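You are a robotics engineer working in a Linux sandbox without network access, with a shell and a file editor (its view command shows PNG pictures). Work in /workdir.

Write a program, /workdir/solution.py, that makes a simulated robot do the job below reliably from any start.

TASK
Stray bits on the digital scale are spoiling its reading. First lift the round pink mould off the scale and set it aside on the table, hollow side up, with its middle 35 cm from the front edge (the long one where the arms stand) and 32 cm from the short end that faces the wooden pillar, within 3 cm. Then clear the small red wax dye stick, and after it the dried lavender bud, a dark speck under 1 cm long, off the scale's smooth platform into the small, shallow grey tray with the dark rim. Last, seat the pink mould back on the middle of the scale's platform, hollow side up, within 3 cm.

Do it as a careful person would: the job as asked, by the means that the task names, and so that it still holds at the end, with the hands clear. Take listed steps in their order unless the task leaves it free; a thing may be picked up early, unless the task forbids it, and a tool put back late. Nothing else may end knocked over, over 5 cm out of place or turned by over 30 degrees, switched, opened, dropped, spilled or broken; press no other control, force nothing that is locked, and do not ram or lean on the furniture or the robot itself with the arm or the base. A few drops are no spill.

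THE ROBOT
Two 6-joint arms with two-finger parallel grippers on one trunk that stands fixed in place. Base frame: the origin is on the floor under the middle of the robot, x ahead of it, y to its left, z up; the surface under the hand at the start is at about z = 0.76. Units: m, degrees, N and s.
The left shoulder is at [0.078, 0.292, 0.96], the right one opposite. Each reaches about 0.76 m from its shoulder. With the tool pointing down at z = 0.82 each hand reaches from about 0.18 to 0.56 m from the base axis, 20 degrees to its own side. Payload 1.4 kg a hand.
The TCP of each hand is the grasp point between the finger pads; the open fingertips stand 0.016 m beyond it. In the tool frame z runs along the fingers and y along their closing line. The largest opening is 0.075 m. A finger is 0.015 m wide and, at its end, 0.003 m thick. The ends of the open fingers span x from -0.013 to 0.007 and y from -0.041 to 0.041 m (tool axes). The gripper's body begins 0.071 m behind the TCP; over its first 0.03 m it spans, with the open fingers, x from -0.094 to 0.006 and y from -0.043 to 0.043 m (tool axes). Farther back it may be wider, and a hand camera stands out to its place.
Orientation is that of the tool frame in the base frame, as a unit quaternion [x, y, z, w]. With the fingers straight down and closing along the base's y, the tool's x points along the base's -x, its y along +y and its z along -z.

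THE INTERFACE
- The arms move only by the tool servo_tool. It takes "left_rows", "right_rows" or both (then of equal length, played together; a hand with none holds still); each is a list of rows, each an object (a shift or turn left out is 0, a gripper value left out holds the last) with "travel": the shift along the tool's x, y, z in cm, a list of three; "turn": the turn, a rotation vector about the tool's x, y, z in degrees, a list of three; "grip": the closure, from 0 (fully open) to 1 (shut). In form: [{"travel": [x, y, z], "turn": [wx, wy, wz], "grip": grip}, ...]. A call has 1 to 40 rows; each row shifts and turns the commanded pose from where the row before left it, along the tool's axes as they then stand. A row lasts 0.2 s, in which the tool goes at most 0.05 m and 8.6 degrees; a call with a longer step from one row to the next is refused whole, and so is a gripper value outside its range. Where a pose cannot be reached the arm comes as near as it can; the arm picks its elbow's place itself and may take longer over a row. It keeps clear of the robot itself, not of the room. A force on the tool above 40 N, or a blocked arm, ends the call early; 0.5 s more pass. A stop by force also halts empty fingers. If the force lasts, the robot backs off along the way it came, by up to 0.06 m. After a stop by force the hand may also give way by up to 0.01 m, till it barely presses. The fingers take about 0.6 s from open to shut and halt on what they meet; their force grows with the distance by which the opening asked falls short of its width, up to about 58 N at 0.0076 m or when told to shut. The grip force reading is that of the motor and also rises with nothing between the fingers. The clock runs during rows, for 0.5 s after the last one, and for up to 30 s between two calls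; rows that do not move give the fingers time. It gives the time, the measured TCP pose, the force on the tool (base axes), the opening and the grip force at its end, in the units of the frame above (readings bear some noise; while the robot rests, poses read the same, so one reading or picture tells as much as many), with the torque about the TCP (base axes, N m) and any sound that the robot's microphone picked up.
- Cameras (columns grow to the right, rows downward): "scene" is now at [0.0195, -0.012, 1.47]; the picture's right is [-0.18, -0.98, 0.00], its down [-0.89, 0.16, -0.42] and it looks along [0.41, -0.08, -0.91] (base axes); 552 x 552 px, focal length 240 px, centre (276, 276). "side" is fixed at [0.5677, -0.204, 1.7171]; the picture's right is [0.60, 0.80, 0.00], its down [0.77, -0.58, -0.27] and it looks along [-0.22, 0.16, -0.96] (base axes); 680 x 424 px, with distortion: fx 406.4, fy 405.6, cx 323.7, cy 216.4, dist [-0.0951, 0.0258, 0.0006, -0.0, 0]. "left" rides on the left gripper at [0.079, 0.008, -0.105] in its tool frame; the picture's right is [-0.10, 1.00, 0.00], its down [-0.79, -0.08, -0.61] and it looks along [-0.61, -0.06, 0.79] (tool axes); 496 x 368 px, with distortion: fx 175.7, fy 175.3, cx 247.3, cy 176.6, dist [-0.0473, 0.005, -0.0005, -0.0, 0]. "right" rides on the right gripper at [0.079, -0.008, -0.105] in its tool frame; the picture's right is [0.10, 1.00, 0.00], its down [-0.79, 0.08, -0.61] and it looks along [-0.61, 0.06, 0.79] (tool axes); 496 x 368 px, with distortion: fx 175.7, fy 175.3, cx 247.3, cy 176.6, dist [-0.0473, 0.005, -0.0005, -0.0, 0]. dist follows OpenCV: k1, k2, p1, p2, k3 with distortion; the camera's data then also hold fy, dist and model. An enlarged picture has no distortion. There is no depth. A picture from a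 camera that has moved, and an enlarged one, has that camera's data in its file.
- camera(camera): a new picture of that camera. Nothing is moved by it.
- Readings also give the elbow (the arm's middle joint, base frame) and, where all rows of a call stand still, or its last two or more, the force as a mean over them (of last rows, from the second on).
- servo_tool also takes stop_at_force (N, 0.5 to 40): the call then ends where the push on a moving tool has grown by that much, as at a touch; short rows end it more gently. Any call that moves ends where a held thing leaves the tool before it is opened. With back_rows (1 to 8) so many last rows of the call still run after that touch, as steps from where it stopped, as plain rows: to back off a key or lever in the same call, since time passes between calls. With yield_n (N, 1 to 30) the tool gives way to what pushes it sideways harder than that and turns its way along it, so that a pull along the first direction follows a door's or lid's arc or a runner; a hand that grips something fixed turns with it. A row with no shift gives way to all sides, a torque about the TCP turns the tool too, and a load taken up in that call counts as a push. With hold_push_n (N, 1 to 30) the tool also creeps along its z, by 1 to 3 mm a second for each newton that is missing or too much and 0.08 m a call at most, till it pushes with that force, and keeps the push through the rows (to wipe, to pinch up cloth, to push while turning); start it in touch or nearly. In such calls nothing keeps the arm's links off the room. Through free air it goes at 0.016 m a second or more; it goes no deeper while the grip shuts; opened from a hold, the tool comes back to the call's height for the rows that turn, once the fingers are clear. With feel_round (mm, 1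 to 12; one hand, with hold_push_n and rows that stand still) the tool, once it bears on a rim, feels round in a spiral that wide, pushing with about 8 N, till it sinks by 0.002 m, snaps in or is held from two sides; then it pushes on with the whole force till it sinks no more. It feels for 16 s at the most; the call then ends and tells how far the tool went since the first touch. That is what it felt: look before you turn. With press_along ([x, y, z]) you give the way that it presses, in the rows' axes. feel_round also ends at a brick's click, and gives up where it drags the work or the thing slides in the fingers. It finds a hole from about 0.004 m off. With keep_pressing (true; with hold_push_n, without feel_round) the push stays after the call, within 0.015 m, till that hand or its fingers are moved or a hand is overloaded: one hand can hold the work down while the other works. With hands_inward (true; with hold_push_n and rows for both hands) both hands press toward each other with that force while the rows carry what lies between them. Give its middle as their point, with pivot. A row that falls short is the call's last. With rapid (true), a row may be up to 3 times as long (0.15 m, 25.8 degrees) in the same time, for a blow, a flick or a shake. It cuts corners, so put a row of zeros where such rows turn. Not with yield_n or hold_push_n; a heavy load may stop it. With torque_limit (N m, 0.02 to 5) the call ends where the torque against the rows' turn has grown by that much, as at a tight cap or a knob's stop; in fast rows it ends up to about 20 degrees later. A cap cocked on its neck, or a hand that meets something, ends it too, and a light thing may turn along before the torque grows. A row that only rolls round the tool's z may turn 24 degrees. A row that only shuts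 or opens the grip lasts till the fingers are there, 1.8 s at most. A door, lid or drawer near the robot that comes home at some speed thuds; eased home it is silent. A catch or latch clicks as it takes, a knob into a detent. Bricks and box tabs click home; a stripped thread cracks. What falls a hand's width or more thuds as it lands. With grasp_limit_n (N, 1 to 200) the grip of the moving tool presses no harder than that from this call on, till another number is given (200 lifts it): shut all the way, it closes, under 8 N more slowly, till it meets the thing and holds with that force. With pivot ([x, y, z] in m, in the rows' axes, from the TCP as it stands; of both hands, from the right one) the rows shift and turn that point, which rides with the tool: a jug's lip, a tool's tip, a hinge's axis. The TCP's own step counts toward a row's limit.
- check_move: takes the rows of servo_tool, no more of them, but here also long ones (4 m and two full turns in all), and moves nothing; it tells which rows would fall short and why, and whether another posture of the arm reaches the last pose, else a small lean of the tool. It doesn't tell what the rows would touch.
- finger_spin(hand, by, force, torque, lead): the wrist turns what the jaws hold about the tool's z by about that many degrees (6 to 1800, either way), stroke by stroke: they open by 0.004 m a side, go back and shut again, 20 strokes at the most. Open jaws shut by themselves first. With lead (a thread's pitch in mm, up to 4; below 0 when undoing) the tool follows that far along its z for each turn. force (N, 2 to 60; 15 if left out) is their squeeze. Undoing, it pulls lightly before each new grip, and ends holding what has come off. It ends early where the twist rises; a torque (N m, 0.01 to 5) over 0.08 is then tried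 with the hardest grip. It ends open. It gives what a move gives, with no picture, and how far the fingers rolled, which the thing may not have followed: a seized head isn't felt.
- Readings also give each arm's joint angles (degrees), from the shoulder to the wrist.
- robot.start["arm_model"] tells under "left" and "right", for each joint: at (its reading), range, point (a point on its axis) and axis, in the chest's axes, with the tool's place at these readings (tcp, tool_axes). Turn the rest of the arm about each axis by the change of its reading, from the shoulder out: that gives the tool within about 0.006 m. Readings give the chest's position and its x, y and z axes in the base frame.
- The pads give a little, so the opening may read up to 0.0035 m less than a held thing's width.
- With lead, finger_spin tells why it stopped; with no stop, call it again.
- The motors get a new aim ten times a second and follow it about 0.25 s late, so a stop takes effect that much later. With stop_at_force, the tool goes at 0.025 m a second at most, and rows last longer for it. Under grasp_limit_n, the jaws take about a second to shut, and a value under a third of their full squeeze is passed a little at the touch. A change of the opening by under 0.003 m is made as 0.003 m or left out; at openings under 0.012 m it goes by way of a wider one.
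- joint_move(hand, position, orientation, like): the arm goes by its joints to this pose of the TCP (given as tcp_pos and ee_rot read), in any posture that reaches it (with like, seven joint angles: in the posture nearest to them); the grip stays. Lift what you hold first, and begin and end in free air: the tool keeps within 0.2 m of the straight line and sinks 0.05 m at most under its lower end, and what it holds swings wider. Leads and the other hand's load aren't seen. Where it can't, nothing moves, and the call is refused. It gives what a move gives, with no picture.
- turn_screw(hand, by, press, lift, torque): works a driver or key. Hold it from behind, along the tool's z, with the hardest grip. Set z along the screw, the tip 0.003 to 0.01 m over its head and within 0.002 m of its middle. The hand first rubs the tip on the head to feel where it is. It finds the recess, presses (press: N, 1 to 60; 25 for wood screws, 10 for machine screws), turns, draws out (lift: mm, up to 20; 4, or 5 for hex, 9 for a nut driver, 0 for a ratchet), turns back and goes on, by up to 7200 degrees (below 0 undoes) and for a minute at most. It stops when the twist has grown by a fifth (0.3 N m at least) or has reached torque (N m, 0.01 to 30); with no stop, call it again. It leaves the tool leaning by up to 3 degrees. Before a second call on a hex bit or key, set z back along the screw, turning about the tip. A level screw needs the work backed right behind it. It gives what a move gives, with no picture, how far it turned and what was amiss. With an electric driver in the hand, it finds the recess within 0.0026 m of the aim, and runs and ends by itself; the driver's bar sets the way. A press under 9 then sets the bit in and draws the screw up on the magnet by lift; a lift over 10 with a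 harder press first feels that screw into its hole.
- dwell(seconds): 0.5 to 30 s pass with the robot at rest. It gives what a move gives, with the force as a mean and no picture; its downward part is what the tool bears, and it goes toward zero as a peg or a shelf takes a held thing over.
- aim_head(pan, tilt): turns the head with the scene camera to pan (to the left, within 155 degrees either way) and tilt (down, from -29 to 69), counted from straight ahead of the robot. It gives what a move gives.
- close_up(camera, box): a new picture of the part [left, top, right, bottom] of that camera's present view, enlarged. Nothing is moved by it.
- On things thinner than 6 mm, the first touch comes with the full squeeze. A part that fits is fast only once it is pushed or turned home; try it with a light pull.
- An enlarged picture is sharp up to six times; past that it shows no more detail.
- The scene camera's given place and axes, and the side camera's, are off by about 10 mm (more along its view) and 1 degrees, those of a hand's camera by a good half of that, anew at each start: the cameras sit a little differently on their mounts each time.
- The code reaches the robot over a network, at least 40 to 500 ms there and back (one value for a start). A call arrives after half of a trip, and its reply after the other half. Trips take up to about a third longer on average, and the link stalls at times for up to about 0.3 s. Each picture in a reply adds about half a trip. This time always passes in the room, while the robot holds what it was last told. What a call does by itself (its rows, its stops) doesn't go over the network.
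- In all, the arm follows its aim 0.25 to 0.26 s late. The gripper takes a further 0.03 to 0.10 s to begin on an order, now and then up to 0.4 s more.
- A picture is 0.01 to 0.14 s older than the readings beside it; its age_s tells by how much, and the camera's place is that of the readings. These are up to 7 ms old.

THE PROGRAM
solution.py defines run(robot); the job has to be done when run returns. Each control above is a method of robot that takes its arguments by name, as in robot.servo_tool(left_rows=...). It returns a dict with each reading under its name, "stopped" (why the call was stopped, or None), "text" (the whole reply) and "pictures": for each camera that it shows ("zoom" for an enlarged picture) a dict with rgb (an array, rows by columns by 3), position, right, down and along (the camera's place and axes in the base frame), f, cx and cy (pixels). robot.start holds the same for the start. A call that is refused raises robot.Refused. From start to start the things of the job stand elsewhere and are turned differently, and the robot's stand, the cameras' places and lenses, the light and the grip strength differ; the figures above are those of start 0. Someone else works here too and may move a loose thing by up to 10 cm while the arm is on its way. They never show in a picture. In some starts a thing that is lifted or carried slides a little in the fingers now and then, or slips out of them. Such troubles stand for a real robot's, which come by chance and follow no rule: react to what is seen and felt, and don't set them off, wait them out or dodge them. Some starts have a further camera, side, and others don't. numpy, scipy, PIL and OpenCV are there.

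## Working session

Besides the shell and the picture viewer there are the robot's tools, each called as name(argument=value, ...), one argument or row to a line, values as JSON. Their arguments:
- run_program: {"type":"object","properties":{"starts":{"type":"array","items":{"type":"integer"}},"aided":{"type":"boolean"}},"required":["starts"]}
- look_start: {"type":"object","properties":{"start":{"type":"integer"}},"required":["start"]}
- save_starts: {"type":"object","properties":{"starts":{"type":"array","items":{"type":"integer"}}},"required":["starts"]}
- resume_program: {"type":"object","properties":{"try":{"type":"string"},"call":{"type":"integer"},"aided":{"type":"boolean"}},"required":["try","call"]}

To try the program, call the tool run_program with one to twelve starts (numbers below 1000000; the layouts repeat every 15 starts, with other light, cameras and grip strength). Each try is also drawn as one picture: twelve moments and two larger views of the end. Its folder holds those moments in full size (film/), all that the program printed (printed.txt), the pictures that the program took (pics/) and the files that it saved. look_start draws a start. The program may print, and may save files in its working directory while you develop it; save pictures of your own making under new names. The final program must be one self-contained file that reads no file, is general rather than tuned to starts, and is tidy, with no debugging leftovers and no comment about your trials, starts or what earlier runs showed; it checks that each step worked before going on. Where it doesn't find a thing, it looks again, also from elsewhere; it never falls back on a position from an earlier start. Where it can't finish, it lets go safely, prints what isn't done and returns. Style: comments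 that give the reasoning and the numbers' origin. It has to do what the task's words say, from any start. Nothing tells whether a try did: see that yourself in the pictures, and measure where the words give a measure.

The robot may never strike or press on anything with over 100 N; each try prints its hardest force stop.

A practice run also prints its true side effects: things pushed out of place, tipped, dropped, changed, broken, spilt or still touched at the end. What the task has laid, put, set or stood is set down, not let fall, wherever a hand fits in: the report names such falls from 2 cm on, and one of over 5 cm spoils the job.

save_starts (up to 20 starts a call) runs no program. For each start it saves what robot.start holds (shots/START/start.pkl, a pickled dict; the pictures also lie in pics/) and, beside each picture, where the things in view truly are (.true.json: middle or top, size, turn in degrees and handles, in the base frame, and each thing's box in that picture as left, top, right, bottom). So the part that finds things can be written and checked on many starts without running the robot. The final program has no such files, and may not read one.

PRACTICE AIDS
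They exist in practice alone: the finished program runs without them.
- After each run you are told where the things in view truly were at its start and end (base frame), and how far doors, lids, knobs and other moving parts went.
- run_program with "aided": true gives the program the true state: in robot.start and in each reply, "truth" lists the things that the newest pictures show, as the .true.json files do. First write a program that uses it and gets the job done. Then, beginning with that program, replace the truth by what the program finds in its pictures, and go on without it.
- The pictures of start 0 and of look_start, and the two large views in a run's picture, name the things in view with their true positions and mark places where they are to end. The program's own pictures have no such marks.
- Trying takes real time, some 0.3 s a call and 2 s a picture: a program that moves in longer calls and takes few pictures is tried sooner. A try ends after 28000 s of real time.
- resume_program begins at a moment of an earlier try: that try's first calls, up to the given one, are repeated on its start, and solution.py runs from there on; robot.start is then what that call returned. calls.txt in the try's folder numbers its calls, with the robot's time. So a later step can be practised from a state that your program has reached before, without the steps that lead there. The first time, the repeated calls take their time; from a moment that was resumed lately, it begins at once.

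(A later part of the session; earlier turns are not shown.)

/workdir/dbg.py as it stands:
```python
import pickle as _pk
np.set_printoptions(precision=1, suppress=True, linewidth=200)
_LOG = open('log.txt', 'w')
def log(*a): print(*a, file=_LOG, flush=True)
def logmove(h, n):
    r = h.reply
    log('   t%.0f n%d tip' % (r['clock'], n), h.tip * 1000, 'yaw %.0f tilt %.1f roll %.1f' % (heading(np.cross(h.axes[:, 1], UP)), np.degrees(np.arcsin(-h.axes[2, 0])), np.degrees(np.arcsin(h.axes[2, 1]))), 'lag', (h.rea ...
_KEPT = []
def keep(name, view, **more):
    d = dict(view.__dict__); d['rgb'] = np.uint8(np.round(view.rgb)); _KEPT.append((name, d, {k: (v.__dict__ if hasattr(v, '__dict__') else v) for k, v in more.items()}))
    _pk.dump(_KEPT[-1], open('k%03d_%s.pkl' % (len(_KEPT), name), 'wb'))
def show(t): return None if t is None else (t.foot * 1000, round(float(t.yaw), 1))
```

```bash
cd /workdir && ls && cat build.py && cat src/a_base.py
```

```text
MS.pkl
V.pkl
build.py
dbg.py
dev.py
items.pkl
kin.py
lg.sh
lib0.py
pics
runs
shots
solution.py
src
start0
t1.py
t2.py
t3.py
t4.py
t5.py
t6.py
t7.py
tools.py
u1.py
u2.py
u3.py
u3b.py
u4.py
u5.py
u6.py
u7.py
u8.py
u9.py
v
x1.py
x2.py
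import glob,sys,re
mode=sys.argv[1]; extra=sys.argv[2:] 
files=sorted(glob.glob('/workdir/src/[a-y]_*.py'))
if extra: files=[f for f in files if 'y_' not in f]
s=''.join(open(f).read() for f in files)
if mode=='final': s=''.join(l for l in s.splitlines(True) if '#DBG' not in l).rstrip('\n')+'\n'
else: s+=open('/workdir/dbg.py').read()
for e in extra: s+=open(e).read()
compile(s,'solution.py','exec'); open('/workdir/solution.py','w').write(s); print(len(s.splitlines()),'lines')
"""Clear a digital scale: mould aside, wax stick and lavender bud into the tray, mould back.

The scale is the measuring standard. Its edges, fitted in a picture, give that camera's true
pose, which corrects the scene camera and calibrates the right arm, whose readings are several
millimetres and degrees off. Each thing is found again with the hand camera just before it is
touched, heights are felt, and after each step a new look at the table decides what comes next.

Lengths are in metres and headings in degrees. Sizes of things are measured from pictures.
"""
from dataclasses import dataclass

import cv2
import numpy as np
from scipy import ndimage
from scipy.optimize import least_squares
from scipy.spatial.transform import Rotation

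# From the task.
TABLE = 0.76
FROM_FRONT, FROM_END = 0.35, 0.32
FULL_GAP = 0.075

# The things: length, width and height.
SCALE_HEIGHT = 0.041
PLATFORM = TABLE + SCALE_HEIGHT
PLATFORM_HALF = np.array([0.0717, 0.095])
PANEL_LENGTH = 0.037                        # the sloping part with the buttons, at the scale's -y end
MOULD = np.array([0.073, 0.073, 0.022])
MOULD_WALL = 0.015                          # from the flower-shaped hollow to the outside
STICK = np.array([0.060, 0.020, 0.013])
BUD = np.array([0.009, 0.0035, 0.003])
TRAY = np.array([0.098, 0.066, 0.012])
TRAY_INSIDE = np.array([0.088, 0.056])
TRAY_FLOOR = TABLE + 0.003

# The point that all moves refer to, in the tool frame: midway between the fingertips' corners on
# the camera's side. The hand camera sees these corners, and they are lowest when the tool leans.
TIP = np.array([0.006, 0.0, 0.016])
UP = np.array([0.0, 0.0, 1.0])


class Trouble(Exception):
    """A step did not work out; a new look decides how to go on."""


# ---------------------------------------------------------------------------- geometry

def spin(vector):
    """The rotation matrix of a rotation vector in radians."""
    return cv2.Rodrigues(np.array(vector, float))[0]


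def spin_of(matrix):
    return Rotation.from_matrix(matrix).as_rotvec()


def about_z(degrees):
    return spin(np.radians(degrees) * UP)


def facing(yaw, tilt):
    """Tool axes with the camera behind the fingers, as seen along the heading yaw, the jaws
    closing level across that heading, and the fingers leaning forward by tilt."""
    return about_z(yaw) @ spin([0, -np.radians(tilt), 0]) @ np.diag([-1.0, 1.0, -1.0])


def heading(vector):
    return np.degrees(np.arctan2(vector[1], vector[0]))


def yaw_of(axes):
    return heading(np.cross(axes[:, 1], UP))


def tilt_of(axes):
    return np.degrees(np.arcsin(-axes[2, 0]))


def wrapped(degrees):
    return (degrees + 180) % 360 - 180


def at_height(point, z):
    return np.array([point[0], point[1], z])


def apart(a, b):
    """Distance as seen from above."""
    return float(np.hypot(a[0] - b[0], a[1] - b[1]))


@dataclass
class Thing:
    """Something that stands level: the middle of its underside, its heading and its size."""
    foot: np.ndarray
    yaw: float
    size: np.ndarray

    def world(self, local):
        return self.foot + np.asarray(local) @ about_z(self.yaw).T

    def local(self, points):
        return (np.asarray(points) - self.foot) @ about_z(self.yaw)

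    def outside(self, points):
        """How far points lie outside its outline as seen from above; negative inside."""
        local = self.local(points)[..., :2]
        if self.size is MOULD:
            return np.linalg.norm(local, axis=-1) - MOULD[0] / 2
        over = np.abs(local) - self.size[:2] / 2
        return np.linalg.norm(np.maximum(over, 0), axis=-1) + np.minimum(over.max(axis=-1), 0)

    @property
    def top(self):
        return self.foot[2] + self.size[2]


class Scale(Thing):
    """The whole scale, panel included. The panel lies toward its own -y."""

    def __init__(self, middle, yaw):
        self.middle = at_height(middle, PLATFORM)
        foot = self.middle + about_z(yaw) @ [0, -PANEL_LENGTH / 2, -SCALE_HEIGHT]
        super().__init__(foot, yaw, np.r_[2 * PLATFORM_HALF + [0, PANEL_LENGTH], SCALE_HEIGHT])

    def off_platform(self, points):
        """How far points lie beyond the platform's nearest edge; negative on it."""
        local = (np.asarray(points) - self.middle) @ about_z(self.yaw)
        return (np.abs(local[..., :2]) - PLATFORM_HALF).max(axis=-1)


class View:
    """An undistorted picture, with its camera's pose corrected by world = turn @ given + shift."""

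    def __init__(self, picture, turn=np.eye(3), shift=np.zeros(3)):
        self.rgb = cv2.GaussianBlur(picture["rgb"].astype(np.float32), (0, 0), 0.7)
        self.position = turn @ picture["position"] + shift
        self.axes = turn @ np.array([picture["right"], picture["down"], picture["along"]]).T
        self.f = picture["f"]
        self.centre = np.array([picture["cx"], picture["cy"]]) - 0.5   # OpenCV counts pixel middles
        self.size = np.array(self.rgb.shape[1::-1])

    def project(self, points):
        seen = (np.asarray(points) - self.position) @ self.axes
        return self.centre + self.f * seen[..., :2] / np.maximum(seen[..., 2:], 1e-3)

    def ray(self, pixels):
        flat = (np.asarray(pixels) - self.centre) / self.f
        return flat @ self.axes[:, :2].T + self.axes[:, 2]

    def hit(self, pixels, z):
        """Where the pixels' rays meet the level plane at height z."""
        ray = self.ray(pixels)
        return self.position + ray * (z - self.position[2]) / np.minimum(ray[..., 2:], -1e-3)

    def pixels_per_metre(self, point):
        return self.f / max((point - self.position) @ self.axes[:, 2], 0.02)

    def shows(self, pixels, margin=3):
        return np.all((pixels > margin) & (pixels < self.size - 1 - margin), axis=-1)

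    def colours(self, pixels):
        pixels = pixels.astype(np.float32)
        return cv2.remap(self.rgb, pixels[..., 0], pixels[..., 1], cv2.INTER_LINEAR,
                         borderMode=cv2.BORDER_REPLICATE)

    def plan(self, middle, reach, step):
        """The level plane through middle, redrawn as seen from above: its points, their
        colours, and which of them the picture shows. Rows go along y and columns along x."""
        steps = np.arange(-reach, reach + step / 2, step)
        points = middle + np.dstack([*np.meshgrid(steps, steps), np.zeros((len(steps),) * 2)])
        pixels = self.project(points)
        return points, self.colours(pixels), self.shows(pixels)
```

```bash
cd /workdir && cat src/b_see.py src/c_see2.py
```

```text
# ---------------------------------------------------------------------------- seeing the scale

def scale_edges():
    """Points on the scale's clear edges, from the platform's middle, with each edge's direction
    (counter-clockwise from above) and kind: 1 round the light display, -1 round the dark field
    that holds it, 0 round the platform. The figures are millimetres; the panel slopes by 40 deg."""
    def panel(across, down):
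        return np.array([across, -114.2 - down * 0.766, -17.0 - down * 0.643])

    def ring(corners, counts, trim, kind):
        for a, b, count in zip(corners, corners[1:] + corners[:1], counts):
            inward = (b - a) * trim / np.linalg.norm(b - a)
            yield a + inward, b - inward, count, kind

    x, y = 1000 * PLATFORM_HALF
    display = [panel(-32.35, 8.75), panel(8.2, 8.75), panel(8.2, -8.75), panel(-32.35, -8.75)]
    platform = [np.array([i * x, j * y, 0]) for i, j in ((-1, -1), (1, -1), (1, 1), (-1, 1))]
    lines = [*ring(display, (8, 4, 8, 4), 3, 1), *ring(platform, (20, 28, 20, 28), 5, 0),
             (panel(-56, 15.9), panel(26, 15.9), 14, -1), (panel(26, -15.9), panel(-56, -15.9), 14, -1),
             (panel(-66.1, -7), panel(-66.1, 7), 5, -1), (panel(41.6, 2), panel(41.6, -2), 3, -1)]
    points = np.vstack([np.linspace(a, b, count) for a, b, count, _ in lines]) / 1000
    along = np.vstack([[(b - a) / np.linalg.norm(b - a)] * count for a, b, count, _ in lines])
    return points, along, np.hstack([[kind] * count for _, _, count, kind in lines])


EDGE_POINTS, EDGE_ALONG, EDGE_KIND = scale_edges()
DISPLAY = EDGE_POINTS[EDGE_KIND == 1]


def find_displays(view):
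    """Outlines of light, convex holes in dark patches; the greenest, likeliest display first."""
    grey = view.rgb.mean(axis=2)
    found = []
    for share in (0.5, 0.62):
        dark = (grey < share * np.percentile(grey, 80)).astype(np.uint8)
        outlines, family = cv2.findContours(dark, cv2.RETR_CCOMP, cv2.CHAIN_APPROX_NONE)
        for outline, links in zip(outlines, [] if family is None else family[0]):
            area = cv2.contourArea(outline)
            if links[3] >= 0 and area > max(40, 0.85 * cv2.contourArea(cv2.convexHull(outline))):
                inside = cv2.drawContours(np.zeros_like(dark), [outline], 0, 1, -1) > 0
                red, green, blue = np.log(np.median(view.rgb[inside], axis=0) + 8)
                found.append((green - (red + blue) / 2, outline[:, 0].astype(float)))
    return [outline for _, outline in sorted(found, key=lambda item: -item[0])]


def match_edges(view, points, along, kind, reach):
    """Search across each expected edge, reach pixels either way, for the real one."""
    pixels = view.project(points)
    tangent = view.project(points + 0.001 * along) - pixels
    tangent /= np.linalg.norm(tangent, axis=1, keepdims=True) + 1e-9
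    normal = tangent @ [[0, 1], [-1, 0]]
    steps = np.arange(-reach - 2, reach + 2.01, 0.5)
    line = pixels[:, None] + steps[:, None] * normal[:, None]
    colours = sum(view.colours(line + side * tangent[:, None]) for side in (-1.5, 0, 1.5)) / 3
    grey, logs = colours.mean(axis=2), np.log(colours + 8)
    green = logs[..., 1] - (logs[..., 0] + logs[..., 2]) / 2
    fall = (grey[:, :-4] - grey[:, 4:]) / (np.median(grey, axis=1, keepdims=True) + 8)
    # The platform may be as bright as the table, but it is greener. Black fingers and red
    # things in front of it make edges that are not its own.
    foreign = ((ndimage.minimum_filter1d(grey, 13) < 62)
               | (ndimage.maximum_filter1d(logs[..., 0] - logs[..., 1], 13) > 0.12))[:, 2:-2]
    rim = np.hypot(fall, 4 * np.maximum(green[:, :-4] - green[:, 4:], 0)) * ~foreign
    strength, steps = np.where(kind[:, None] == 0, rim, kind[:, None] * fall), steps[2:-2]
    best = np.argmax(strength * np.exp(-0.5 * (steps / reach) ** 2), axis=1).clip(1, len(steps) - 2)
    a, b, c = (strength[np.arange(len(best)), best + i] for i in (-1, 0, 1))
    offset = steps[best] + 0.5 * np.clip(0.5 * (a - c) / np.minimum(a - 2 * b + c, -1e-6), -1, 1)
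    good = (b > np.where(kind == 0, 0.05, 0.2)) & (a > 0) & (c > 0) & (np.abs(offset) < reach)
    return pixels + offset[:, None] * normal, normal, good & view.shows(pixels)


@dataclass
class ScaleFit:
    """Where the scale appears to be, how many edge points agree, and the covariance of its
    shift and turn about the pivot that the fit was given."""
    middle: np.ndarray
    axes: np.ndarray
    support: int
    covariance: np.ndarray


def fit_scale(view, scale, display, pivot, doubt):
    """Fit the scale's edges in six degrees of freedom, beginning with its display on the given
    outline. doubt is how far the camera's axes may be off, in degrees."""
    axes = about_z(scale.yaw)
    points = scale.middle + EDGE_POINTS @ axes.T
    anchor = points[EDGE_KIND == 1].mean(axis=0)
    depth = (anchor - view.position) @ view.axes[:, 2]
    first = view.position + depth * view.ray(display.mean(axis=0)) - anchor
    prior = np.r_[[0.03] * 3, np.radians([doubt] * 3)]

    def moved(x, these):
        return pivot + x[:3] + (these - pivot) @ spin(x[3:]).T

    # The panel's edges are unmistakable and come first; then the search narrows on all edges.
    x = np.r_[first, np.zeros(3)]
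    for number, reach in enumerate((0.005, 0.003, 0.008, 0.005, 0.003, 0.0015, 0.0015)):
        use = (EDGE_KIND != 0) | (number >= 2)
        reach = max(2.5, reach * view.f / np.linalg.norm(scale.middle - view.position))
        pixels, normal, good = match_edges(view, moved(x, points[use]),
                                           EDGE_ALONG[use] @ (spin(x[3:]) @ axes).T, EDGE_KIND[use], reach)

        def misfit(x):
            across = np.sum((view.project(moved(x, points[use])) - pixels) * normal, axis=1)
            return np.r_[across[good], 0.5 * x / prior]

        result = least_squares(misfit, x, loss="cauchy", f_scale=max(0.5, reach / 5), x_scale=prior)
        x = result.x
    # Neighbouring edge points err alike, so each counts as good to 1.5 pixels only.
    covariance = 1.5 ** 2 * np.linalg.inv(result.jac.T @ result.jac + np.diag(prior ** -2.0))
    support = int(np.sum(np.abs(result.fun[:-6]) < 0.8))
    return ScaleFit(moved(x, scale.middle), spin(x[3:]) @ axes, support, covariance)


def best_fit(fits):
    """The fit with the most support, if at least half of the 156 edge points agree."""
    best = None
    for fit in fits:
        if best is None or fit.support > best.support:
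            best = fit
        if best.support > 110:
            break
    return best if best and best.support >= 78 else None


def refit_scale(view, scale, pivot, doubt):
    """Fit a scale whose place is roughly known."""
    expected = view.project(scale.middle + DISPLAY @ about_z(scale.yaw).T)
    area = cv2.contourArea(cv2.convexHull(expected.astype(np.float32)))
    displays = [outline for outline in find_displays(view)
                if 0.5 * area < cv2.contourArea(outline.astype(np.float32)) < 2 * area]
    return best_fit(fit_scale(view, scale, outline, pivot, doubt) for outline in displays[:6])


def search_scale(view):
    """Find the scale anywhere: try each outline of the display's size, both ways round."""
    def fits():
        middle = DISPLAY.mean(axis=0)
        for outline in find_displays(view):
            flat = view.hit(outline, PLATFORM + middle[2])[:, :2].astype(np.float32)
            centre, (length, width), yaw = cv2.minAreaRect(flat)
            if length < width:
                length, width, yaw = width, length, yaw + 90
            if 0.032 < length < 0.055 and 0.006 < width < 0.026:
                for yaw in (yaw, yaw + 180):
                    guess = Scale(np.r_[centre, 0] - about_z(yaw) @ middle, wrapped(yaw))
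                    yield fit_scale(view, guess, outline, guess.middle, 3)
    return best_fit(fits())


# ---------------------------------------------------------------------------- seeing red things

def redness(colours):
    """About 0.4 on the mould and the stick and about 0 on the table, whatever the light."""
    red, green = colours[..., 0], colours[..., 1]
    return (red - green) / (red + green + 20)


def is_red(colours):
    return redness(colours) > 0.22


def rounded_shape(size):
    """Points whose convex hull is the mould or the stick, rounded edges included."""
    arc = np.radians([0, 30, 60, 90])
    if size is MOULD:
        rings = [(radius - edge * (1 - np.cos(a)), z + way * edge * (np.sin(a) - 1)) for a in arc
                 for radius, z, way, edge in ((0.0366, MOULD[2], 1, 0.003), (0.0351, 0, -1, 0.004))]
        return np.array([[radius * np.cos(a), radius * np.sin(a), z] for radius, z in rings
                         for a in np.radians(np.arange(0, 360, 5))])
    edge = 0.0041
    corner = size / 2 - edge + edge * np.array(
        [[np.cos(a) * np.cos(b), np.sin(a) * np.cos(b), np.sin(b)] for a in arc for b in arc])
    return np.vstack([corner * [i, j, k] for i in (-1, 1) for j in (-1, 1) for k in (-1, 1)]) + UP * size[2] / 2


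def red_outline(view, mask):
    """The mask's outline to a fraction of a pixel, where it is the thing's own: not where a
    dark finger, another red thing or the picture's border cuts it."""
    outlines = cv2.findContours(mask.astype(np.uint8), cv2.RETR_EXTERNAL, cv2.CHAIN_APPROX_NONE)[0]
    outline = max(outlines, key=len)[:, 0].astype(float)
    normal = (np.roll(outline, -3, axis=0) - np.roll(outline, 3, axis=0)) @ [[0, 1], [-1, 0]]
    normal /= np.linalg.norm(normal, axis=1, keepdims=True) + 1e-9
    normal *= np.sign(np.sum(normal * (outline - outline.mean(axis=0))))
    every = max(1, len(outline) // 150)
    outline, normal = outline[::every], normal[::every]
    colours = view.colours(outline[:, None] + np.arange(-4, 4.1, 0.5)[:, None] * normal[:, None])
    excess = colours[..., 0] - colours[..., 1]
    share = np.clip((excess - excess[:, -1:]) / (excess[:, :1] - excess[:, -1:] + 1e-6), 0, 1)
    offset = 0.5 * share[:, 1:].sum(axis=1) - 3.25    # half a pixel outward: the rim is shaded
    own = (colours[:, -1].mean(axis=1) > 60) & (excess[:, 0] > 2 * np.abs(excess[:, -1]))
    return (outline + offset[:, None] * normal)[own & view.shows(outline, 5)]


def beyond_hull(points, pixels):
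    """How far the pixels lie outside the points' convex hull; negative inside."""
    hull = points[cv2.convexHull(points.astype(np.float32), returnPoints=False)[:, 0]]
    side = np.roll(hull, -1, axis=0) - hull
    length = np.linalg.norm(side, axis=1)
    real = length > 1e-3
    normal = side[real] @ [[0, -1], [1, 0]] / length[real, None]
    return np.max(pixels @ normal.T - np.sum(normal * hull[real], axis=1), axis=1)


def fit_outline(view, outline, guess):
    """Move and turn a level thing until its silhouette fits the outline. Its height is free, so
    its apparent size tells its distance. Returns the thing and the median misfit in metres."""
    shape = rounded_shape(guess.size)
    zoom = view.pixels_per_metre(guess.foot)

    def thing(x):
        return Thing(guess.foot + x[:3] / 1000, guess.yaw + x[3], guess.size)

    def misfit(x):
        return np.r_[beyond_hull(view.project(thing(x).world(shape)), outline), x[2] / 30, x[3] / 100]

    x = np.zeros(4)
    for tolerance in (0.003 * zoom, 0.7):
        result = least_squares(misfit, x, loss="cauchy", f_scale=tolerance, max_nfev=40)
        x = result.x
    return thing(x), np.median(np.abs(result.fun[:-2])) / zoom


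def silhouette(view, thing):
    hull = cv2.convexHull(view.project(thing.world(rounded_shape(thing.size))).astype(np.float32))
    return cv2.fillConvexPoly(np.zeros(view.rgb.shape[:2], np.uint8), np.int32(hull.round()), 1) > 0


def red_patches(view, without=None):
    """Masks of the red patches, the largest first, leaving out a known thing's silhouette."""
    red = ndimage.binary_fill_holes(is_red(view.rgb))
    if without is not None:
        margin = int(2 + 0.002 * view.pixels_per_metre(without.foot))
        red &= ~ndimage.binary_dilation(silhouette(view, without), iterations=margin)
    labels, count = ndimage.label(ndimage.binary_opening(red, iterations=2))
    areas = np.bincount(labels.ravel())
    return [labels == i for i in sorted(range(1, count + 1), key=lambda i: -areas[i])[:6] if areas[i] > 100]


def explains(view, thing, mask):
    """Whether the thing, where it is in view, is red in the picture."""
    inside = silhouette(view, thing) & (view.rgb.max(axis=2) > 75)
    return inside.sum() > 100 and (inside & mask).sum() > 0.6 * inside.sum()


def find_mould(view, near):
    """The mould as it appears, within 0.5 m of near. It is fitted from the widest part of a red
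    patch, so a stick that touches it in the picture does no harm."""
    for mask in red_patches(view):
        depth = ndimage.distance_transform_edt(mask)
        middle = view.hit(np.argwhere(depth > 0.9 * depth.max()).mean(axis=0)[::-1], near[2] + MOULD[2] / 2)
        outline = red_outline(view, mask)
        if apart(middle, near) > 0.5 or len(outline) < 40 or depth.max() < 0.018 * view.pixels_per_metre(middle):
            continue
        mould, misfit = fit_outline(view, outline, Thing(at_height(middle, near[2]), 0, MOULD))
        if misfit < 0.0012 and abs(mould.foot[2] - near[2]) < 0.08 and explains(view, mould, mask):
            return mould
    return None


def hollow_up(view, mould):
    """The hollow shows as a middle that is darker than the ring around it."""
    ring = np.array([[np.cos(a), np.sin(a), 0] for a in np.radians(np.arange(0, 360, 10))])
    circles = mould.foot + UP * MOULD[2] + np.array([0.006, 0.011, 0.016, 0.029])[:, None, None] * ring
    red = view.colours(view.project(circles))[..., 0]
    return np.percentile(red[:3], 30) < 0.85 * np.median(red[3])


def find_stick(view, near, mould):
    """The stick as it appears, lying flat or on edge, within 0.5 m of near."""
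    found = []
    for mask in red_patches(view, mould):
        flat = view.hit(np.argwhere(mask)[:, ::-1], near[2] + STICK[2] / 2)[:, :2].astype(np.float32)
        centre, (length, width), yaw = cv2.minAreaRect(flat)
        if length < width:
            length, width, yaw = width, length, yaw + 90
        outline = red_outline(view, mask)
        if apart(centre, near) > 0.5 or len(outline) < 30 or not (0.03 < length < 0.11 and width < 0.06):
            continue
        for size, handicap in ((STICK, 1.0), (STICK[[0, 2, 1]], 1.5)):
            stick, misfit = fit_outline(view, outline, Thing(at_height(centre, near[2]), yaw, size))
            if misfit < 0.0015 and abs(stick.foot[2] - near[2]) < 0.09 and explains(view, stick, mask):
                found.append((misfit * handicap, stick))
    return min(found, key=lambda item: item[0])[1] if found else None


# ---------------------------------------------------------------------------- seeing the rest

def open_ground(view, points, scale):
    """Which of the points are in the picture and not behind the scale, a red thing or a broad
    black one, which is the robot."""
    width = max(3, int(0.004 * view.pixels_per_metre(points.reshape(-1, 3).mean(axis=0))))
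    black = cv2.morphologyEx(np.uint8(view.rgb.mean(axis=2) < 50), cv2.MORPH_OPEN, np.ones((width, width)))
    covered = cv2.dilate(black | (redness(view.rgb) > 0.15), np.ones((5, 5)))
    pixels = view.project(points)
    column, row = np.moveaxis(np.clip(pixels, 0, view.size - 1).astype(int), -1, 0)
    sight = view.position - points
    behind = points + sight * (PLATFORM - points[..., 2:]) / sight[..., 2:]
    return view.shows(pixels) & (covered[row, column] == 0) & (scale.outside(points) > 0.003) & (scale.off_platform(behind) > 0)


def tray_guesses(view, near, reach, scale):
    """Places and headings at which all four sides of a tray-sized rectangle are darker than
    what lies just outside them, the best first."""
    step = 0.002
    points, colours, _ = view.plan(at_height(near, TABLE + TRAY[2]), 1.2 * reach + 0.075, step)
    light = np.log(ndimage.minimum_filter(colours.mean(axis=2), 2) + 8)
    light[~open_ground(view, points, scale)] = np.nan
    centre = (len(light) - 1) / 2
    half = np.round(TRAY[:2] / 2 / step).astype(int)
    guesses = []
    for yaw in range(-90, 90, 5):
        turning = cv2.getRotationMatrix2D((centre, centre), yaw, 1)
        turned = cv2.warpAffine(light, turning, light.shape, borderValue=np.nan)
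        sides = []
        for axis, own, other in ((1, *half), (0, *half[::-1])):
            for way in (-1, 1):
                rim, table = (np.roll(turned, -way * (own + out), axis) for out in (-2, 6))
                # A hidden stretch counts a little, so that fingers may cover part of the tray.
                contrast = np.nan_to_num(np.clip(table - rim, -0.1, 0.3), nan=0.06)
                sides.append(ndimage.uniform_filter1d(contrast, 2 * other - 6, 1 - axis))
        score = np.mean(sides, axis=0) + np.min(sides, axis=0)
        row, column = np.unravel_index(np.argmax(score), score.shape)
        x, y = cv2.invertAffineTransform(turning) @ [column, row, 1]
        foot = at_height(points[0, 0] + [x * step, y * step, 0], TABLE)
        guesses.append((score[row, column], Thing(foot, yaw, TRAY)))
    return [tray for score, tray in sorted(guesses, key=lambda item: -item[0])[:10] if score > 0.18]


def fit_tray(view, tray, scale):
    """Fit the tray's outer edge, where the picture gets brighter outward. Returns the length of
    edge that agrees and the tray; that length is 0 if much of the edge in view does not."""
    outward = np.array([[1.0, 0, 0], [-1, 0, 0], [0, 1, 0], [0, -1, 0]])
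    counts = (17, 17, 27, 27)                                       # a point every 3 mm
    spots = np.vstack([way * TRAY / 2 + np.outer(np.linspace(-1, 1, count), np.cross(way, UP) * (TRAY / 2 - 0.008))
                       for way, count in zip(outward, counts)])
    outward = np.repeat(outward, counts, axis=0)
    for reach in (0.010, 0.006, 0.004):
        points, normal = tray.world(spots), outward @ about_z(tray.yaw).T
        # On the sides turned away from the camera the outline is the rim, elsewhere the foot
        # with 2 mm of shadow.
        far = np.sum(normal * (points - view.position), axis=1, keepdims=True) > 0
        points += np.where(far, UP * TRAY[2], 0.002 * normal)
        steps = np.arange(-reach - 0.0015, reach + 0.0016, 0.0005)
        points = points[:, None] + steps[:, None] * normal[:, None]
        light = np.log(view.colours(view.project(points)).mean(axis=2) + 8)
        # Of two rises, wall to rim and rim to table, the one that ends at the table's brightness.
        rise = (light[:, 6:] - light[:, :-6]) * (light[:, 6:] > light.max(axis=1, keepdims=True) - 0.15)
        seen = open_ground(view, points, scale).all(axis=1)
        good = seen & (rise.max(axis=1) > 0.07)
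        if good.sum() < 20:
            return 0, tray
        offset = steps[3:-3][rise.argmax(axis=1)][good]
        effect = np.c_[outward[good, :2], np.cross(spots, outward)[good, 2]]
        result = least_squares(lambda x: np.r_[effect @ x - offset, x * [0.1, 0.1, 0.01]], np.zeros(3),
                               loss="cauchy", f_scale=reach / 4, x_scale=[0.01, 0.01, 0.1])
        tray = Thing(tray.world([*result.x[:2], 0]), tray.yaw + np.degrees(result.x[2]), TRAY)
    agree = np.abs(result.fun[:-3]) < 0.0025
    both_ways = min(np.sum(agree & (outward[good, axis] != 0)) for axis in (0, 1)) >= 6
    return 0.003 * agree.sum() * (both_ways and agree.sum() > 0.6 * seen.sum()), tray


def find_tray(view, near, reach, scale, known):
    """It takes 12 cm of the tray's edge to find it anew, and 8 cm to confirm a known place."""
    fits = [fit_tray(view, guess, scale) for guess in tray_guesses(view, near, reach, scale)]
    if known is not None:
        length, tray = fit_tray(view, known, scale)
        fits.append((length + 0.04, tray))
    length, tray = max(fits, key=lambda fit: fit[0], default=(0, None))
    return tray if length > 0.12 else None


def find_specks(view, middle, reach):
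    """Dark specks of the bud's size that lie at the height of middle, the darkest first. The bud
    is under half as bright as its ground; print and smudges are lighter or thinner."""
    step = 0.0005
    points, colours, shown = view.plan(middle + UP * BUD[2] / 2, reach, step)
    grey = cv2.GaussianBlur(colours.mean(axis=2), (0, 0), 1.0) + 1
    ground = cv2.morphologyEx(grey, cv2.MORPH_CLOSE, np.ones((21, 21), np.uint8))
    darkness = np.where(shown, grey / ground, 1)
    labels, _ = ndimage.label(darkness < 0.66)
    found = []
    for number, box in enumerate(ndimage.find_objects(labels), 1):
        box = tuple(slice(max(0, side.start - 14), side.stop + 14) for side in box)
        core = labels[box] == number
        if not 12 <= core.sum() <= 600:
            continue
        darkest = np.unravel_index(np.argmin(np.where(core, darkness[box], 1)), core.shape)
        parts, _ = ndimage.label(grey[box] < (grey[box][darkest] + ground[box][darkest]) / 2)
        speck = parts == parts[darkest]
        around = ndimage.binary_dilation(speck, iterations=5)
        spots = points[box][speck]
        spread, axes = np.linalg.eigh(np.cov(spots[:, :2].T))
        width, length = 4 * np.sqrt(np.abs(spread))                 # the axes of an even ellipse
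        # A fingertip or a wall's shadow runs on to the border of the patch; the bud ends.
        alone = not (speck[[0, -1]].any() or speck[:, [0, -1]].any()) and shown[box][around].all()
        if alone and 0.005 < length < 0.017 and 0.002 < width < 0.009 and np.mean(is_red(colours[box][around])) < 0.3:
            found.append((darkness[box][darkest], Thing(at_height(spots.mean(axis=0), middle[2]), heading(axes[:, 1]), BUD)))
    return [speck for dark, speck in sorted(found, key=lambda item: item[0]) if dark < 0.6]


def find_table_edge(view, start, outward, turns, things):
    """The table's edge beyond start, toward the heading outward give or take one of turns: the
    line along which the beige floor begins. The bluish table must come close to that line, but
    its last 4 cm may be in the robot's shadow. Returns the outward normal and a point on it."""
    step, lag = 0.002, 2
    out, side = np.meshgrid(np.arange(0, 0.62, step), np.arange(-0.4, 0.4, 0.004), indexing="ij")
    best = (0.04, None)                                             # 4 cm of clear edge at least
    for turn in turns:
        axes = about_z(outward + turn)
        points = at_height(start, TABLE) + np.dstack([out, side, 0 * out]) @ axes.T
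        pixels = view.project(points)
        colours = view.colours(pixels)
        usable = view.shows(pixels) & (redness(colours) < 0.15)
        for thing in things:
            usable &= thing.outside(points) > 0.01 + thing.size[2]
        grey, blue = colours.mean(axis=2), np.log((colours[..., 2] + 8) / (colours[..., 0] + 8))
        lit = usable & (grey > 75)
        if lit.sum() < 200:
            continue
        beige = np.percentile(blue[lit], 80) - blue
        floor = np.clip((beige - 0.03) / 0.06, 0, 1) * np.clip((grey / np.median(grey[lit]) - 0.45) / 0.25, 0, 1)
        table_before = ndimage.maximum_filter1d(lit & (beige < 0.04), 21, axis=0, origin=10)
        onset = (floor[2 * lag:] - floor[:-2 * lag]) * usable[2 * lag:] * (usable & table_before)[:-2 * lag]
        score = ndimage.uniform_filter1d(0.004 * onset.sum(axis=1), 3)
        if score.max() > best[0]:
            best = (score.max(), (axes[:, 0], start + axes[:, 0] * step * (score.argmax() + lag)))
    return best[1]


def find_fingertips(view, tcp, axes, gap):
    """The pixels of the open fingers' two tip corners, black against the table."""
    grey = view.rgb.mean(axis=2)
    tips = []
    for side in (-1, 1):
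        tip = tcp + axes @ (TIP + [0, side * (gap / 2 + 0.0015), 0])
        expected = view.project(tip)
        across = view.project(tip + 0.001 * axes[:, 1]) - expected
        millimetre = np.linalg.norm(across)
        across /= millimetre
        outward = np.array([across[1], -across[0]])
        column, row = view.project(tcp + axes @ [0.004, side * (gap / 2 + 0.008), -0.012]).astype(int)
        black = np.percentile(grey[max(0, row - 20):row + 20, max(0, column - 30):column + 30], 10)
        labels, _ = ndimage.label(grey < 1.5 * black + 15)
        dark = np.argwhere(labels)[:, ::-1]
        nearest = dark[np.argmin(np.linalg.norm(dark - [column, row], axis=1))]
        finger = np.argwhere(labels == labels[nearest[1], nearest[0]])[:, ::-1]
        finger = finger[np.abs(finger[:, 0] - expected[0]) < 18 * millimetre]
        if not len(finger):
            return None
        end = finger[np.argmax(finger @ outward)]
        # Finer: the farthest reach of what is darker than midway between finger and table.
        fine = end + np.dstack(np.meshgrid(*[np.arange(-12, 12.1, 0.25)] * 2))
        patch = view.colours(fine).mean(axis=2)
        parts, _ = ndimage.label(patch < (np.median(patch[:24]) + black) / 2)
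        if not parts[48, 48]:
            return None
        inside = fine[parts == parts[48, 48]]
        height = inside @ outward
        tips.append(across * np.mean(inside[height > height.max() - millimetre] @ across) + outward * height.max())
    return np.array(tips)
```

```bash
cd /workdir && cat src/d_arm.py
```

```text
# ---------------------------------------------------------------------------- the arm

class Linkage:
    """The right arm's six joints, in degrees, as robot.start describes them."""

    def __init__(self, start):
        model = start["arm_model"]["right"]
        chest, axes = np.array(start["chest position"]), np.array(start["chest axes"])
        self.live = [i for i, (low, high) in enumerate(model["range"]) if high > low]
        self.home = np.array(model["at"])[self.live]
        self.axis = np.array(model["axis"])[self.live] @ axes
        self.point = np.array(model["point"])[self.live] @ axes + chest
        self.tool = (np.array(model["tool_axes"]) @ axes).T
        self.tip = np.array(model["tcp"]) @ axes + chest + self.tool @ TIP
        # Room for corrections at each joint's ends, and more where the elbow gets straight.
        self.low, self.high = (np.array(model["range"])[self.live] + [5, -5]).T
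        self.low[2] = 36

    def place(self, joints):
        """The tip, the tool's axes, and their shift and turn for a radian of each joint."""
        turn, shift, hinges = np.eye(3), np.zeros(3), []
        for axis, point, angle in zip(self.axis, self.point, np.radians(joints - self.home)):
            axis, point = turn @ axis, turn @ point + shift
            step = spin(axis * angle)
            turn, shift = step @ turn, point + step @ (shift - point)
            hinges.append((axis, point))
        tip = turn @ self.tip + shift
        axis, point = np.array(hinges).transpose(1, 0, 2)
        return tip, turn @ self.tool, np.vstack([np.cross(axis, tip - point).T, axis.T])

    def solve(self, tip, axes):
        """The joints for a pose, elbow up, or None if it is out of comfortable reach."""
        swing = heading(tip - self.point[0])
        joints = np.array([swing, 40, 70, 60, 90, wrapped(swing - yaw_of(axes))])
        at_ends = 0
        for _ in range(25):
            here, now, rates = self.place(joints)
            miss = np.r_[tip - here, spin_of(axes @ now.T)]
            if np.abs(miss).max() < 2e-4:
                return joints
            step = np.degrees(np.linalg.solve(rates.T @ rates + 1e-6 * np.eye(6), rates.T @ miss))
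            wanted = joints + step * min(1, 25 / np.abs(step).max())
            joints = np.clip(wanted, self.low, self.high)
            at_ends += np.any(joints != wanted)
            if at_ends > 3:
                break
        return None


class Calibration:
    """How far the true tip and tool axes lie from the read ones, as a shift and a turn that
    depend on the posture: a Gaussian process over all that has been measured so far.

    Nearly all of the error acts like fixed offsets of the joints (up to a few degrees, most in
    the wrist) and of the arm's foot. A small rest changes smoothly with the posture."""

    SPREAD = np.r_[np.radians([1.5, 1.5, 1.5, 3, 3, 3]), [0.012] * 3, np.radians([0.7] * 3)]
    REST = np.r_[[0.002] * 3, np.radians([0.5] * 3)]
    REST_RANGE = 30.0                                               # degrees of joint travel

    def __init__(self, linkage):
        self.linkage, self.measured, self.weights = linkage, [], None

    def causes(self, joints):
        _, axes, rates = self.linkage.place(joints)
        none = np.zeros((3, 3))
        return np.hstack([rates, np.block([[np.eye(3), none], [none, axes]])]) * self.SPREAD

    def covariances(self, joints):
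        causes = self.causes(joints)
        return np.hstack([
            (causes @ others.T + np.diag(self.REST ** 2)
             * np.exp(-0.5 * np.sum((joints - posture) ** 2) / self.REST_RANGE ** 2)) @ rows.T
            for posture, others, rows, _ in self.measured])

    def add(self, joints, rows, error):
        """Note that rows @ (true error - error) has been measured as zero with unit variance."""
        self.measured.append((joints, self.causes(joints), rows, rows @ error))
        gram = np.vstack([rows @ self.covariances(posture) for posture, _, rows, _ in self.measured])
        values = np.hstack([values for *_, values in self.measured])
        self.weights = np.linalg.solve(gram + np.eye(len(gram)), values)

    def error(self, joints):
        return self.covariances(joints) @ self.weights if self.measured else np.zeros(6)


def rows_between(start, end, pace):
    """servo_tool rows along a straight line, at most pace and 6 degrees each."""
    (tip, axes), (to, final) = start, end
    turn = spin_of(axes.T @ final)
    count = int(np.ceil(max(np.linalg.norm(to - tip) / pace, np.degrees(np.linalg.norm(turn)) / 6, 1)))
    rows = []
    for _ in range(count):
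        following = axes @ spin(turn / count)
        travel = axes.T @ ((to - tip) / count - (following - axes) @ TIP)
        rows.append({"travel": (100 * travel).tolist(), "turn": np.degrees(turn / count).tolist()})
        axes = following
    return rows


def read_pose(reply, side):
    axes = Rotation.from_quat(reply[side + "_ee_rot"]).as_matrix()
    return np.array(reply[side + "_tcp_pos"]) + axes @ TIP, axes


def enlarge(robot, camera, pixels, size):
    """A close-up that holds the pixels, in the picture's own shape and at most sixfold."""
    low, high = np.clip([pixels.min(axis=0), pixels.max(axis=0)], 0, size)
    span = size * np.clip(np.max((high - low) / size), 1 / 6, 1)
    corner = np.clip((low + high - span) / 2, 0, size - span)
    box = np.r_[corner, corner + span].astype(int).tolist()
    return robot.close_up(camera=camera, box=box)["pictures"]["zoom"]


def cube(middle, reach):
    """The corners of a level square, at the height of middle and 3 cm above it."""
    return middle + np.array([[x, y, z] for x in (-reach, reach) for y in (-reach, reach) for z in (0, 0.03)])


class Hand:
    """The right hand. tip and axes are where it truly is, as far as the calibration knows.

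    Joint friction leaves it some 3 mm to the side of its aim and up to 10 mm above or below,
    so fine moves are made as nudges from the present aim, by what the readings still lack."""

    def __init__(self, robot):
        self.robot = robot
        self.linkage = Linkage(robot.start)
        self.calibration = Calibration(self.linkage)
        self.take(robot.start)
        self.aim = self.read
        # The camera in the tool's axes, counted from the tip.
        picture = robot.camera(camera="right")["pictures"]["right"]
        self.lens = View(picture, self.read[1].T, -self.read[1].T @ self.read[0])
        self.distortion = picture.get("dist", [0, 0])[:2]
        self.lens_offset = np.zeros(3)

    def take(self, reply):
        self.read = read_pose(reply, "right")
        self.joints = np.array(reply["right_joint angles"])[self.linkage.live]
        self.gap = reply["right_finger_gap"]
        self.reply = reply #DBG
        self.update()

    def update(self):
        self.error = self.calibration.error(self.joints)
        self.tip, self.axes = self.read[0] + self.error[:3], spin(self.error[3:]) @ self.read[1]

    def learn(self, shift, turn, rows):
        """Take a measurement: the hand is really shifted and turned by so much from where it
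        was thought to be. rows weigh the six components by their certainty."""
        error = np.r_[self.error[:3] + shift, spin_of(spin(turn) @ spin(self.error[3:]))]
        self.calibration.add(self.joints, rows, error)
        self.update()
        log('  learn', shift * 1000, np.degrees(turn), '-> error', self.error[:3] * 1000, np.degrees(self.error[3:])) #DBG

    def learn_height(self, rise, doubt):
        self.learn(UP * rise, np.zeros(3), np.array([[0, 0, 1 / doubt, 0, 0, 0]]))

    def as_read(self, tip, axes):
        """What the readings will be with the hand truly at this pose, and the joints there."""
        error, joints = self.error, None
        for _ in range(2):
            joints = self.linkage.solve(tip - error[:3], spin(-error[3:]) @ axes)
            if joints is not None:
                error = self.calibration.error(joints)
        return (tip - error[:3], spin(-error[3:]) @ axes), joints

    def reaches(self, tip, axes):
        return self.as_read(tip, axes)[1] is not None

    def play(self, rows, **options):
        for first in range(0, len(rows), 40):
            reply = self.robot.servo_tool(right_rows=rows[first:first + 40], **options)
            self.take(reply)
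            logmove(self, len(rows)) #DBG
            if reply["stopped"]:
                self.aim = self.read                                # the other rows were not played
                raise Trouble(f"a move ended early: {reply['stopped']}")
        if "out of reach" in reply["text"]:
            self.aim = self.read                                    # the robot goes on from where it got to

    def go(self, poses, pace):
        """Move along straight lines through true poses."""
        rows = []
        for pose in poses:
            following = self.as_read(*pose)[0]
            rows += rows_between(self.aim, following, pace)
            self.aim = following
        self.play(rows + [{}])

    def nudge(self, shift, turn=(0, 0, 0)):
        start, self.aim = self.aim, (self.aim[0] + shift, spin(turn) @ self.aim[1])
        self.play(rows_between(start, self.aim, 0.01))

    def creep(self, tip, axes, within):
        """Get to a pose in short steps, to within so much forward, sideways and in height. A
        step that friction swallows is made longer the next time."""
        frame = about_z(yaw_of(axes))
        gain = np.ones(3)
        for _ in range(20):
            miss, turn = (tip - self.tip) @ frame, spin_of(axes @ self.axes.T)
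            off = np.abs(miss) > within
            if not off.any():
                return
            before = self.tip
            step = np.clip(miss * np.where(off, gain, 0.3), -0.006, 0.006)
            self.nudge(frame @ step, 0.3 * turn * (np.linalg.norm(turn) > 0.02))
            gain = np.where(off & ((self.tip - before) @ frame * step < 0.2 * step ** 2), 1.5, 0.9)
        if np.any(np.abs((tip - self.tip) @ frame) > 2 * np.array(within)):
            raise Trouble("the hand does not get into place")

    def lift(self, height):
        """Rise straight up until the tip is at the given height."""
        for _ in range(6):
            if self.tip[2] > height - 0.004:
                return
            self.nudge(UP * (height - self.tip[2] + 0.003))

    def lower(self, tip, axes, beyond=0.0, lean=0.0):
        """Come down on the point in ever shorter steps, steering sideways by the readings. With
        beyond, go on past it by that much at most until something bears the hand, which then
        stops following; of the aim that it lacks, lean is kept. Returns whether it is borne.

        The joints give 0.3 N for a millimetre of lag, so such a touch presses with 2 or 3 N."""
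        held_up = 0.0
        for _ in range(50):
            miss, height = tip - self.tip, self.tip[2]
            if miss[2] > beyond - 0.001:
                return False
            step = np.clip(-0.5 * miss[2], 0.003, 0.015)
            steer = 0.0 if held_up else 0.6
            self.nudge(steer * miss * [1, 1, 0] - UP * step, 0.5 * steer * spin_of(axes @ self.axes.T))
            sunk = height - self.tip[2]
            held_up = held_up + step - sunk if sunk < 0.35 * step else 0.0
            # Friction alone can hold the hand up for 20 mm of aim after it has last risen, so
            # a touch well above the expected height takes more proof.
            if held_up > (0.007 if self.tip[2] < tip[2] + 0.007 else 0.028):
                self.nudge(UP * (held_up - lean))
                return True
        raise Trouble("the hand does not come down")

    def set_gap(self, gap):
        self.play([{"grip": float(np.clip(1 - gap / FULL_GAP, 0, 1))}])

    def squeeze(self, force):
        self.play([{"grip": 1.0}], grasp_limit_n=force)

    def picture(self, points=None):
        """A close-up from the hand camera, of the points or of its whole view."""
        pixels = np.array([[0, 0], self.lens.size])
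        if points is not None:
            flat = (self.lens.project((points - self.tip) @ self.axes - self.lens_offset) - self.lens.centre) / self.lens.f
            flat = flat.clip(-2, 2)
            square = np.sum(flat ** 2, axis=1, keepdims=True)
            bent = flat * (1 + self.distortion[0] * square + self.distortion[1] * square ** 2)
            pixels = self.lens.centre + self.lens.f * bent
        return enlarge(self.robot, "right", pixels, self.lens.size)

    def view(self, picture):
        turn = spin(self.error[3:])
        return View(picture, turn, self.tip + self.axes @ self.lens_offset - turn @ self.read[0])

    def find_own_tips(self):
        """Shift the camera so that it sees the open fingertips where they are. The two corners
        are 3.4 mm farther apart than the opening, which tells their distance from it."""
        view = self.view(self.picture(self.tip + np.array(
            [[x, y, 0] for x in (-0.035, 0.035) for y in (-0.062, 0.062)]) @ self.axes.T))
        pixels = find_fingertips(view, self.tip - self.axes @ TIP, self.axes, self.gap)
        if pixels is None:
            return False
        rays = view.ray(pixels) @ self.axes
        pair, span = np.c_[-rays[0], rays[1]], np.array([0, self.gap + 0.0034, 0])
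        depths = np.linalg.lstsq(pair, span, rcond=None)[0]
        offset = (self.tip - view.position) @ self.axes - depths @ rays / 2
        log('tips', offset * 1000, (pair @ depths - span) * 1000) #DBG
        if np.linalg.norm(pair @ depths - span) > 0.003 or np.linalg.norm(offset) > 0.025:
            return False
        self.lens_offset = self.lens_offset + offset
        return True

    def learn_from_scale(self, picture, scale):
        fit = refit_scale(self.view(picture), scale, self.tip, 8)
        log('scale fit', fit and fit.support, fit and np.sqrt(np.diag(fit.covariance)) * ([1000] * 3 + [57.3] * 3)) #DBG
        if fit is None:
            return False
        turn = about_z(scale.yaw) @ fit.axes.T
        shift = scale.middle + turn @ (self.tip - fit.middle) - self.tip
        if self.calibration.measured and (np.linalg.norm(shift) > 0.025 or np.linalg.norm(spin_of(turn)) > 0.09):
            return False                                            # too far from all else to be right
        play = np.diag(np.r_[[0.001] * 3, np.radians([0.25] * 3)] ** 2)   # backlash that is not read
        self.learn(shift, spin_of(turn), np.linalg.inv(np.linalg.cholesky(fit.covariance + play)))
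        return True


def hand_shape(gap):
    """Points on the fingers, the gripper's body and its camera, in tool axes from the tip. The
    fingers widen forward and thicken outward from their ends."""
    points = [[x, side * (gap / 2 + out), -back] for side in (-1, 1)
              for back, thick in ((0, 0.003), (0.008, 0.005), (0.016, 0.008), (0.035, 0.016), (0.06, 0.028))
              for out in (0, thick) for x in np.linspace(0, -0.011 - 0.9 * back, 3)]
    points += [[x, y, -0.087] for x in (0, -0.05, -0.1) for y in (-0.045, 0, 0.045)]
    points += [[0.073 + x, -0.008 + y, -0.121 + z] for x in (-0.02, 0.02) for y in (-0.02, 0.02) for z in (-0.02, 0.02)]
    return np.array(points)


def clearance(tip, axes, gap, things):
    """The least room between the hand at this pose and the things."""
    points = tip + hand_shape(gap) @ axes.T
    room = [0.05]
    for thing in things:
        beside = thing.outside(points)
        if thing.size is TRAY:                                      # only its rim is in the way
            beside = np.maximum(beside, -beside - (TRAY[0] - TRAY_INSIDE[0]) / 2)
        room.append(np.maximum(beside, points[:, 2] - thing.top).min())
    return min(room)
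```

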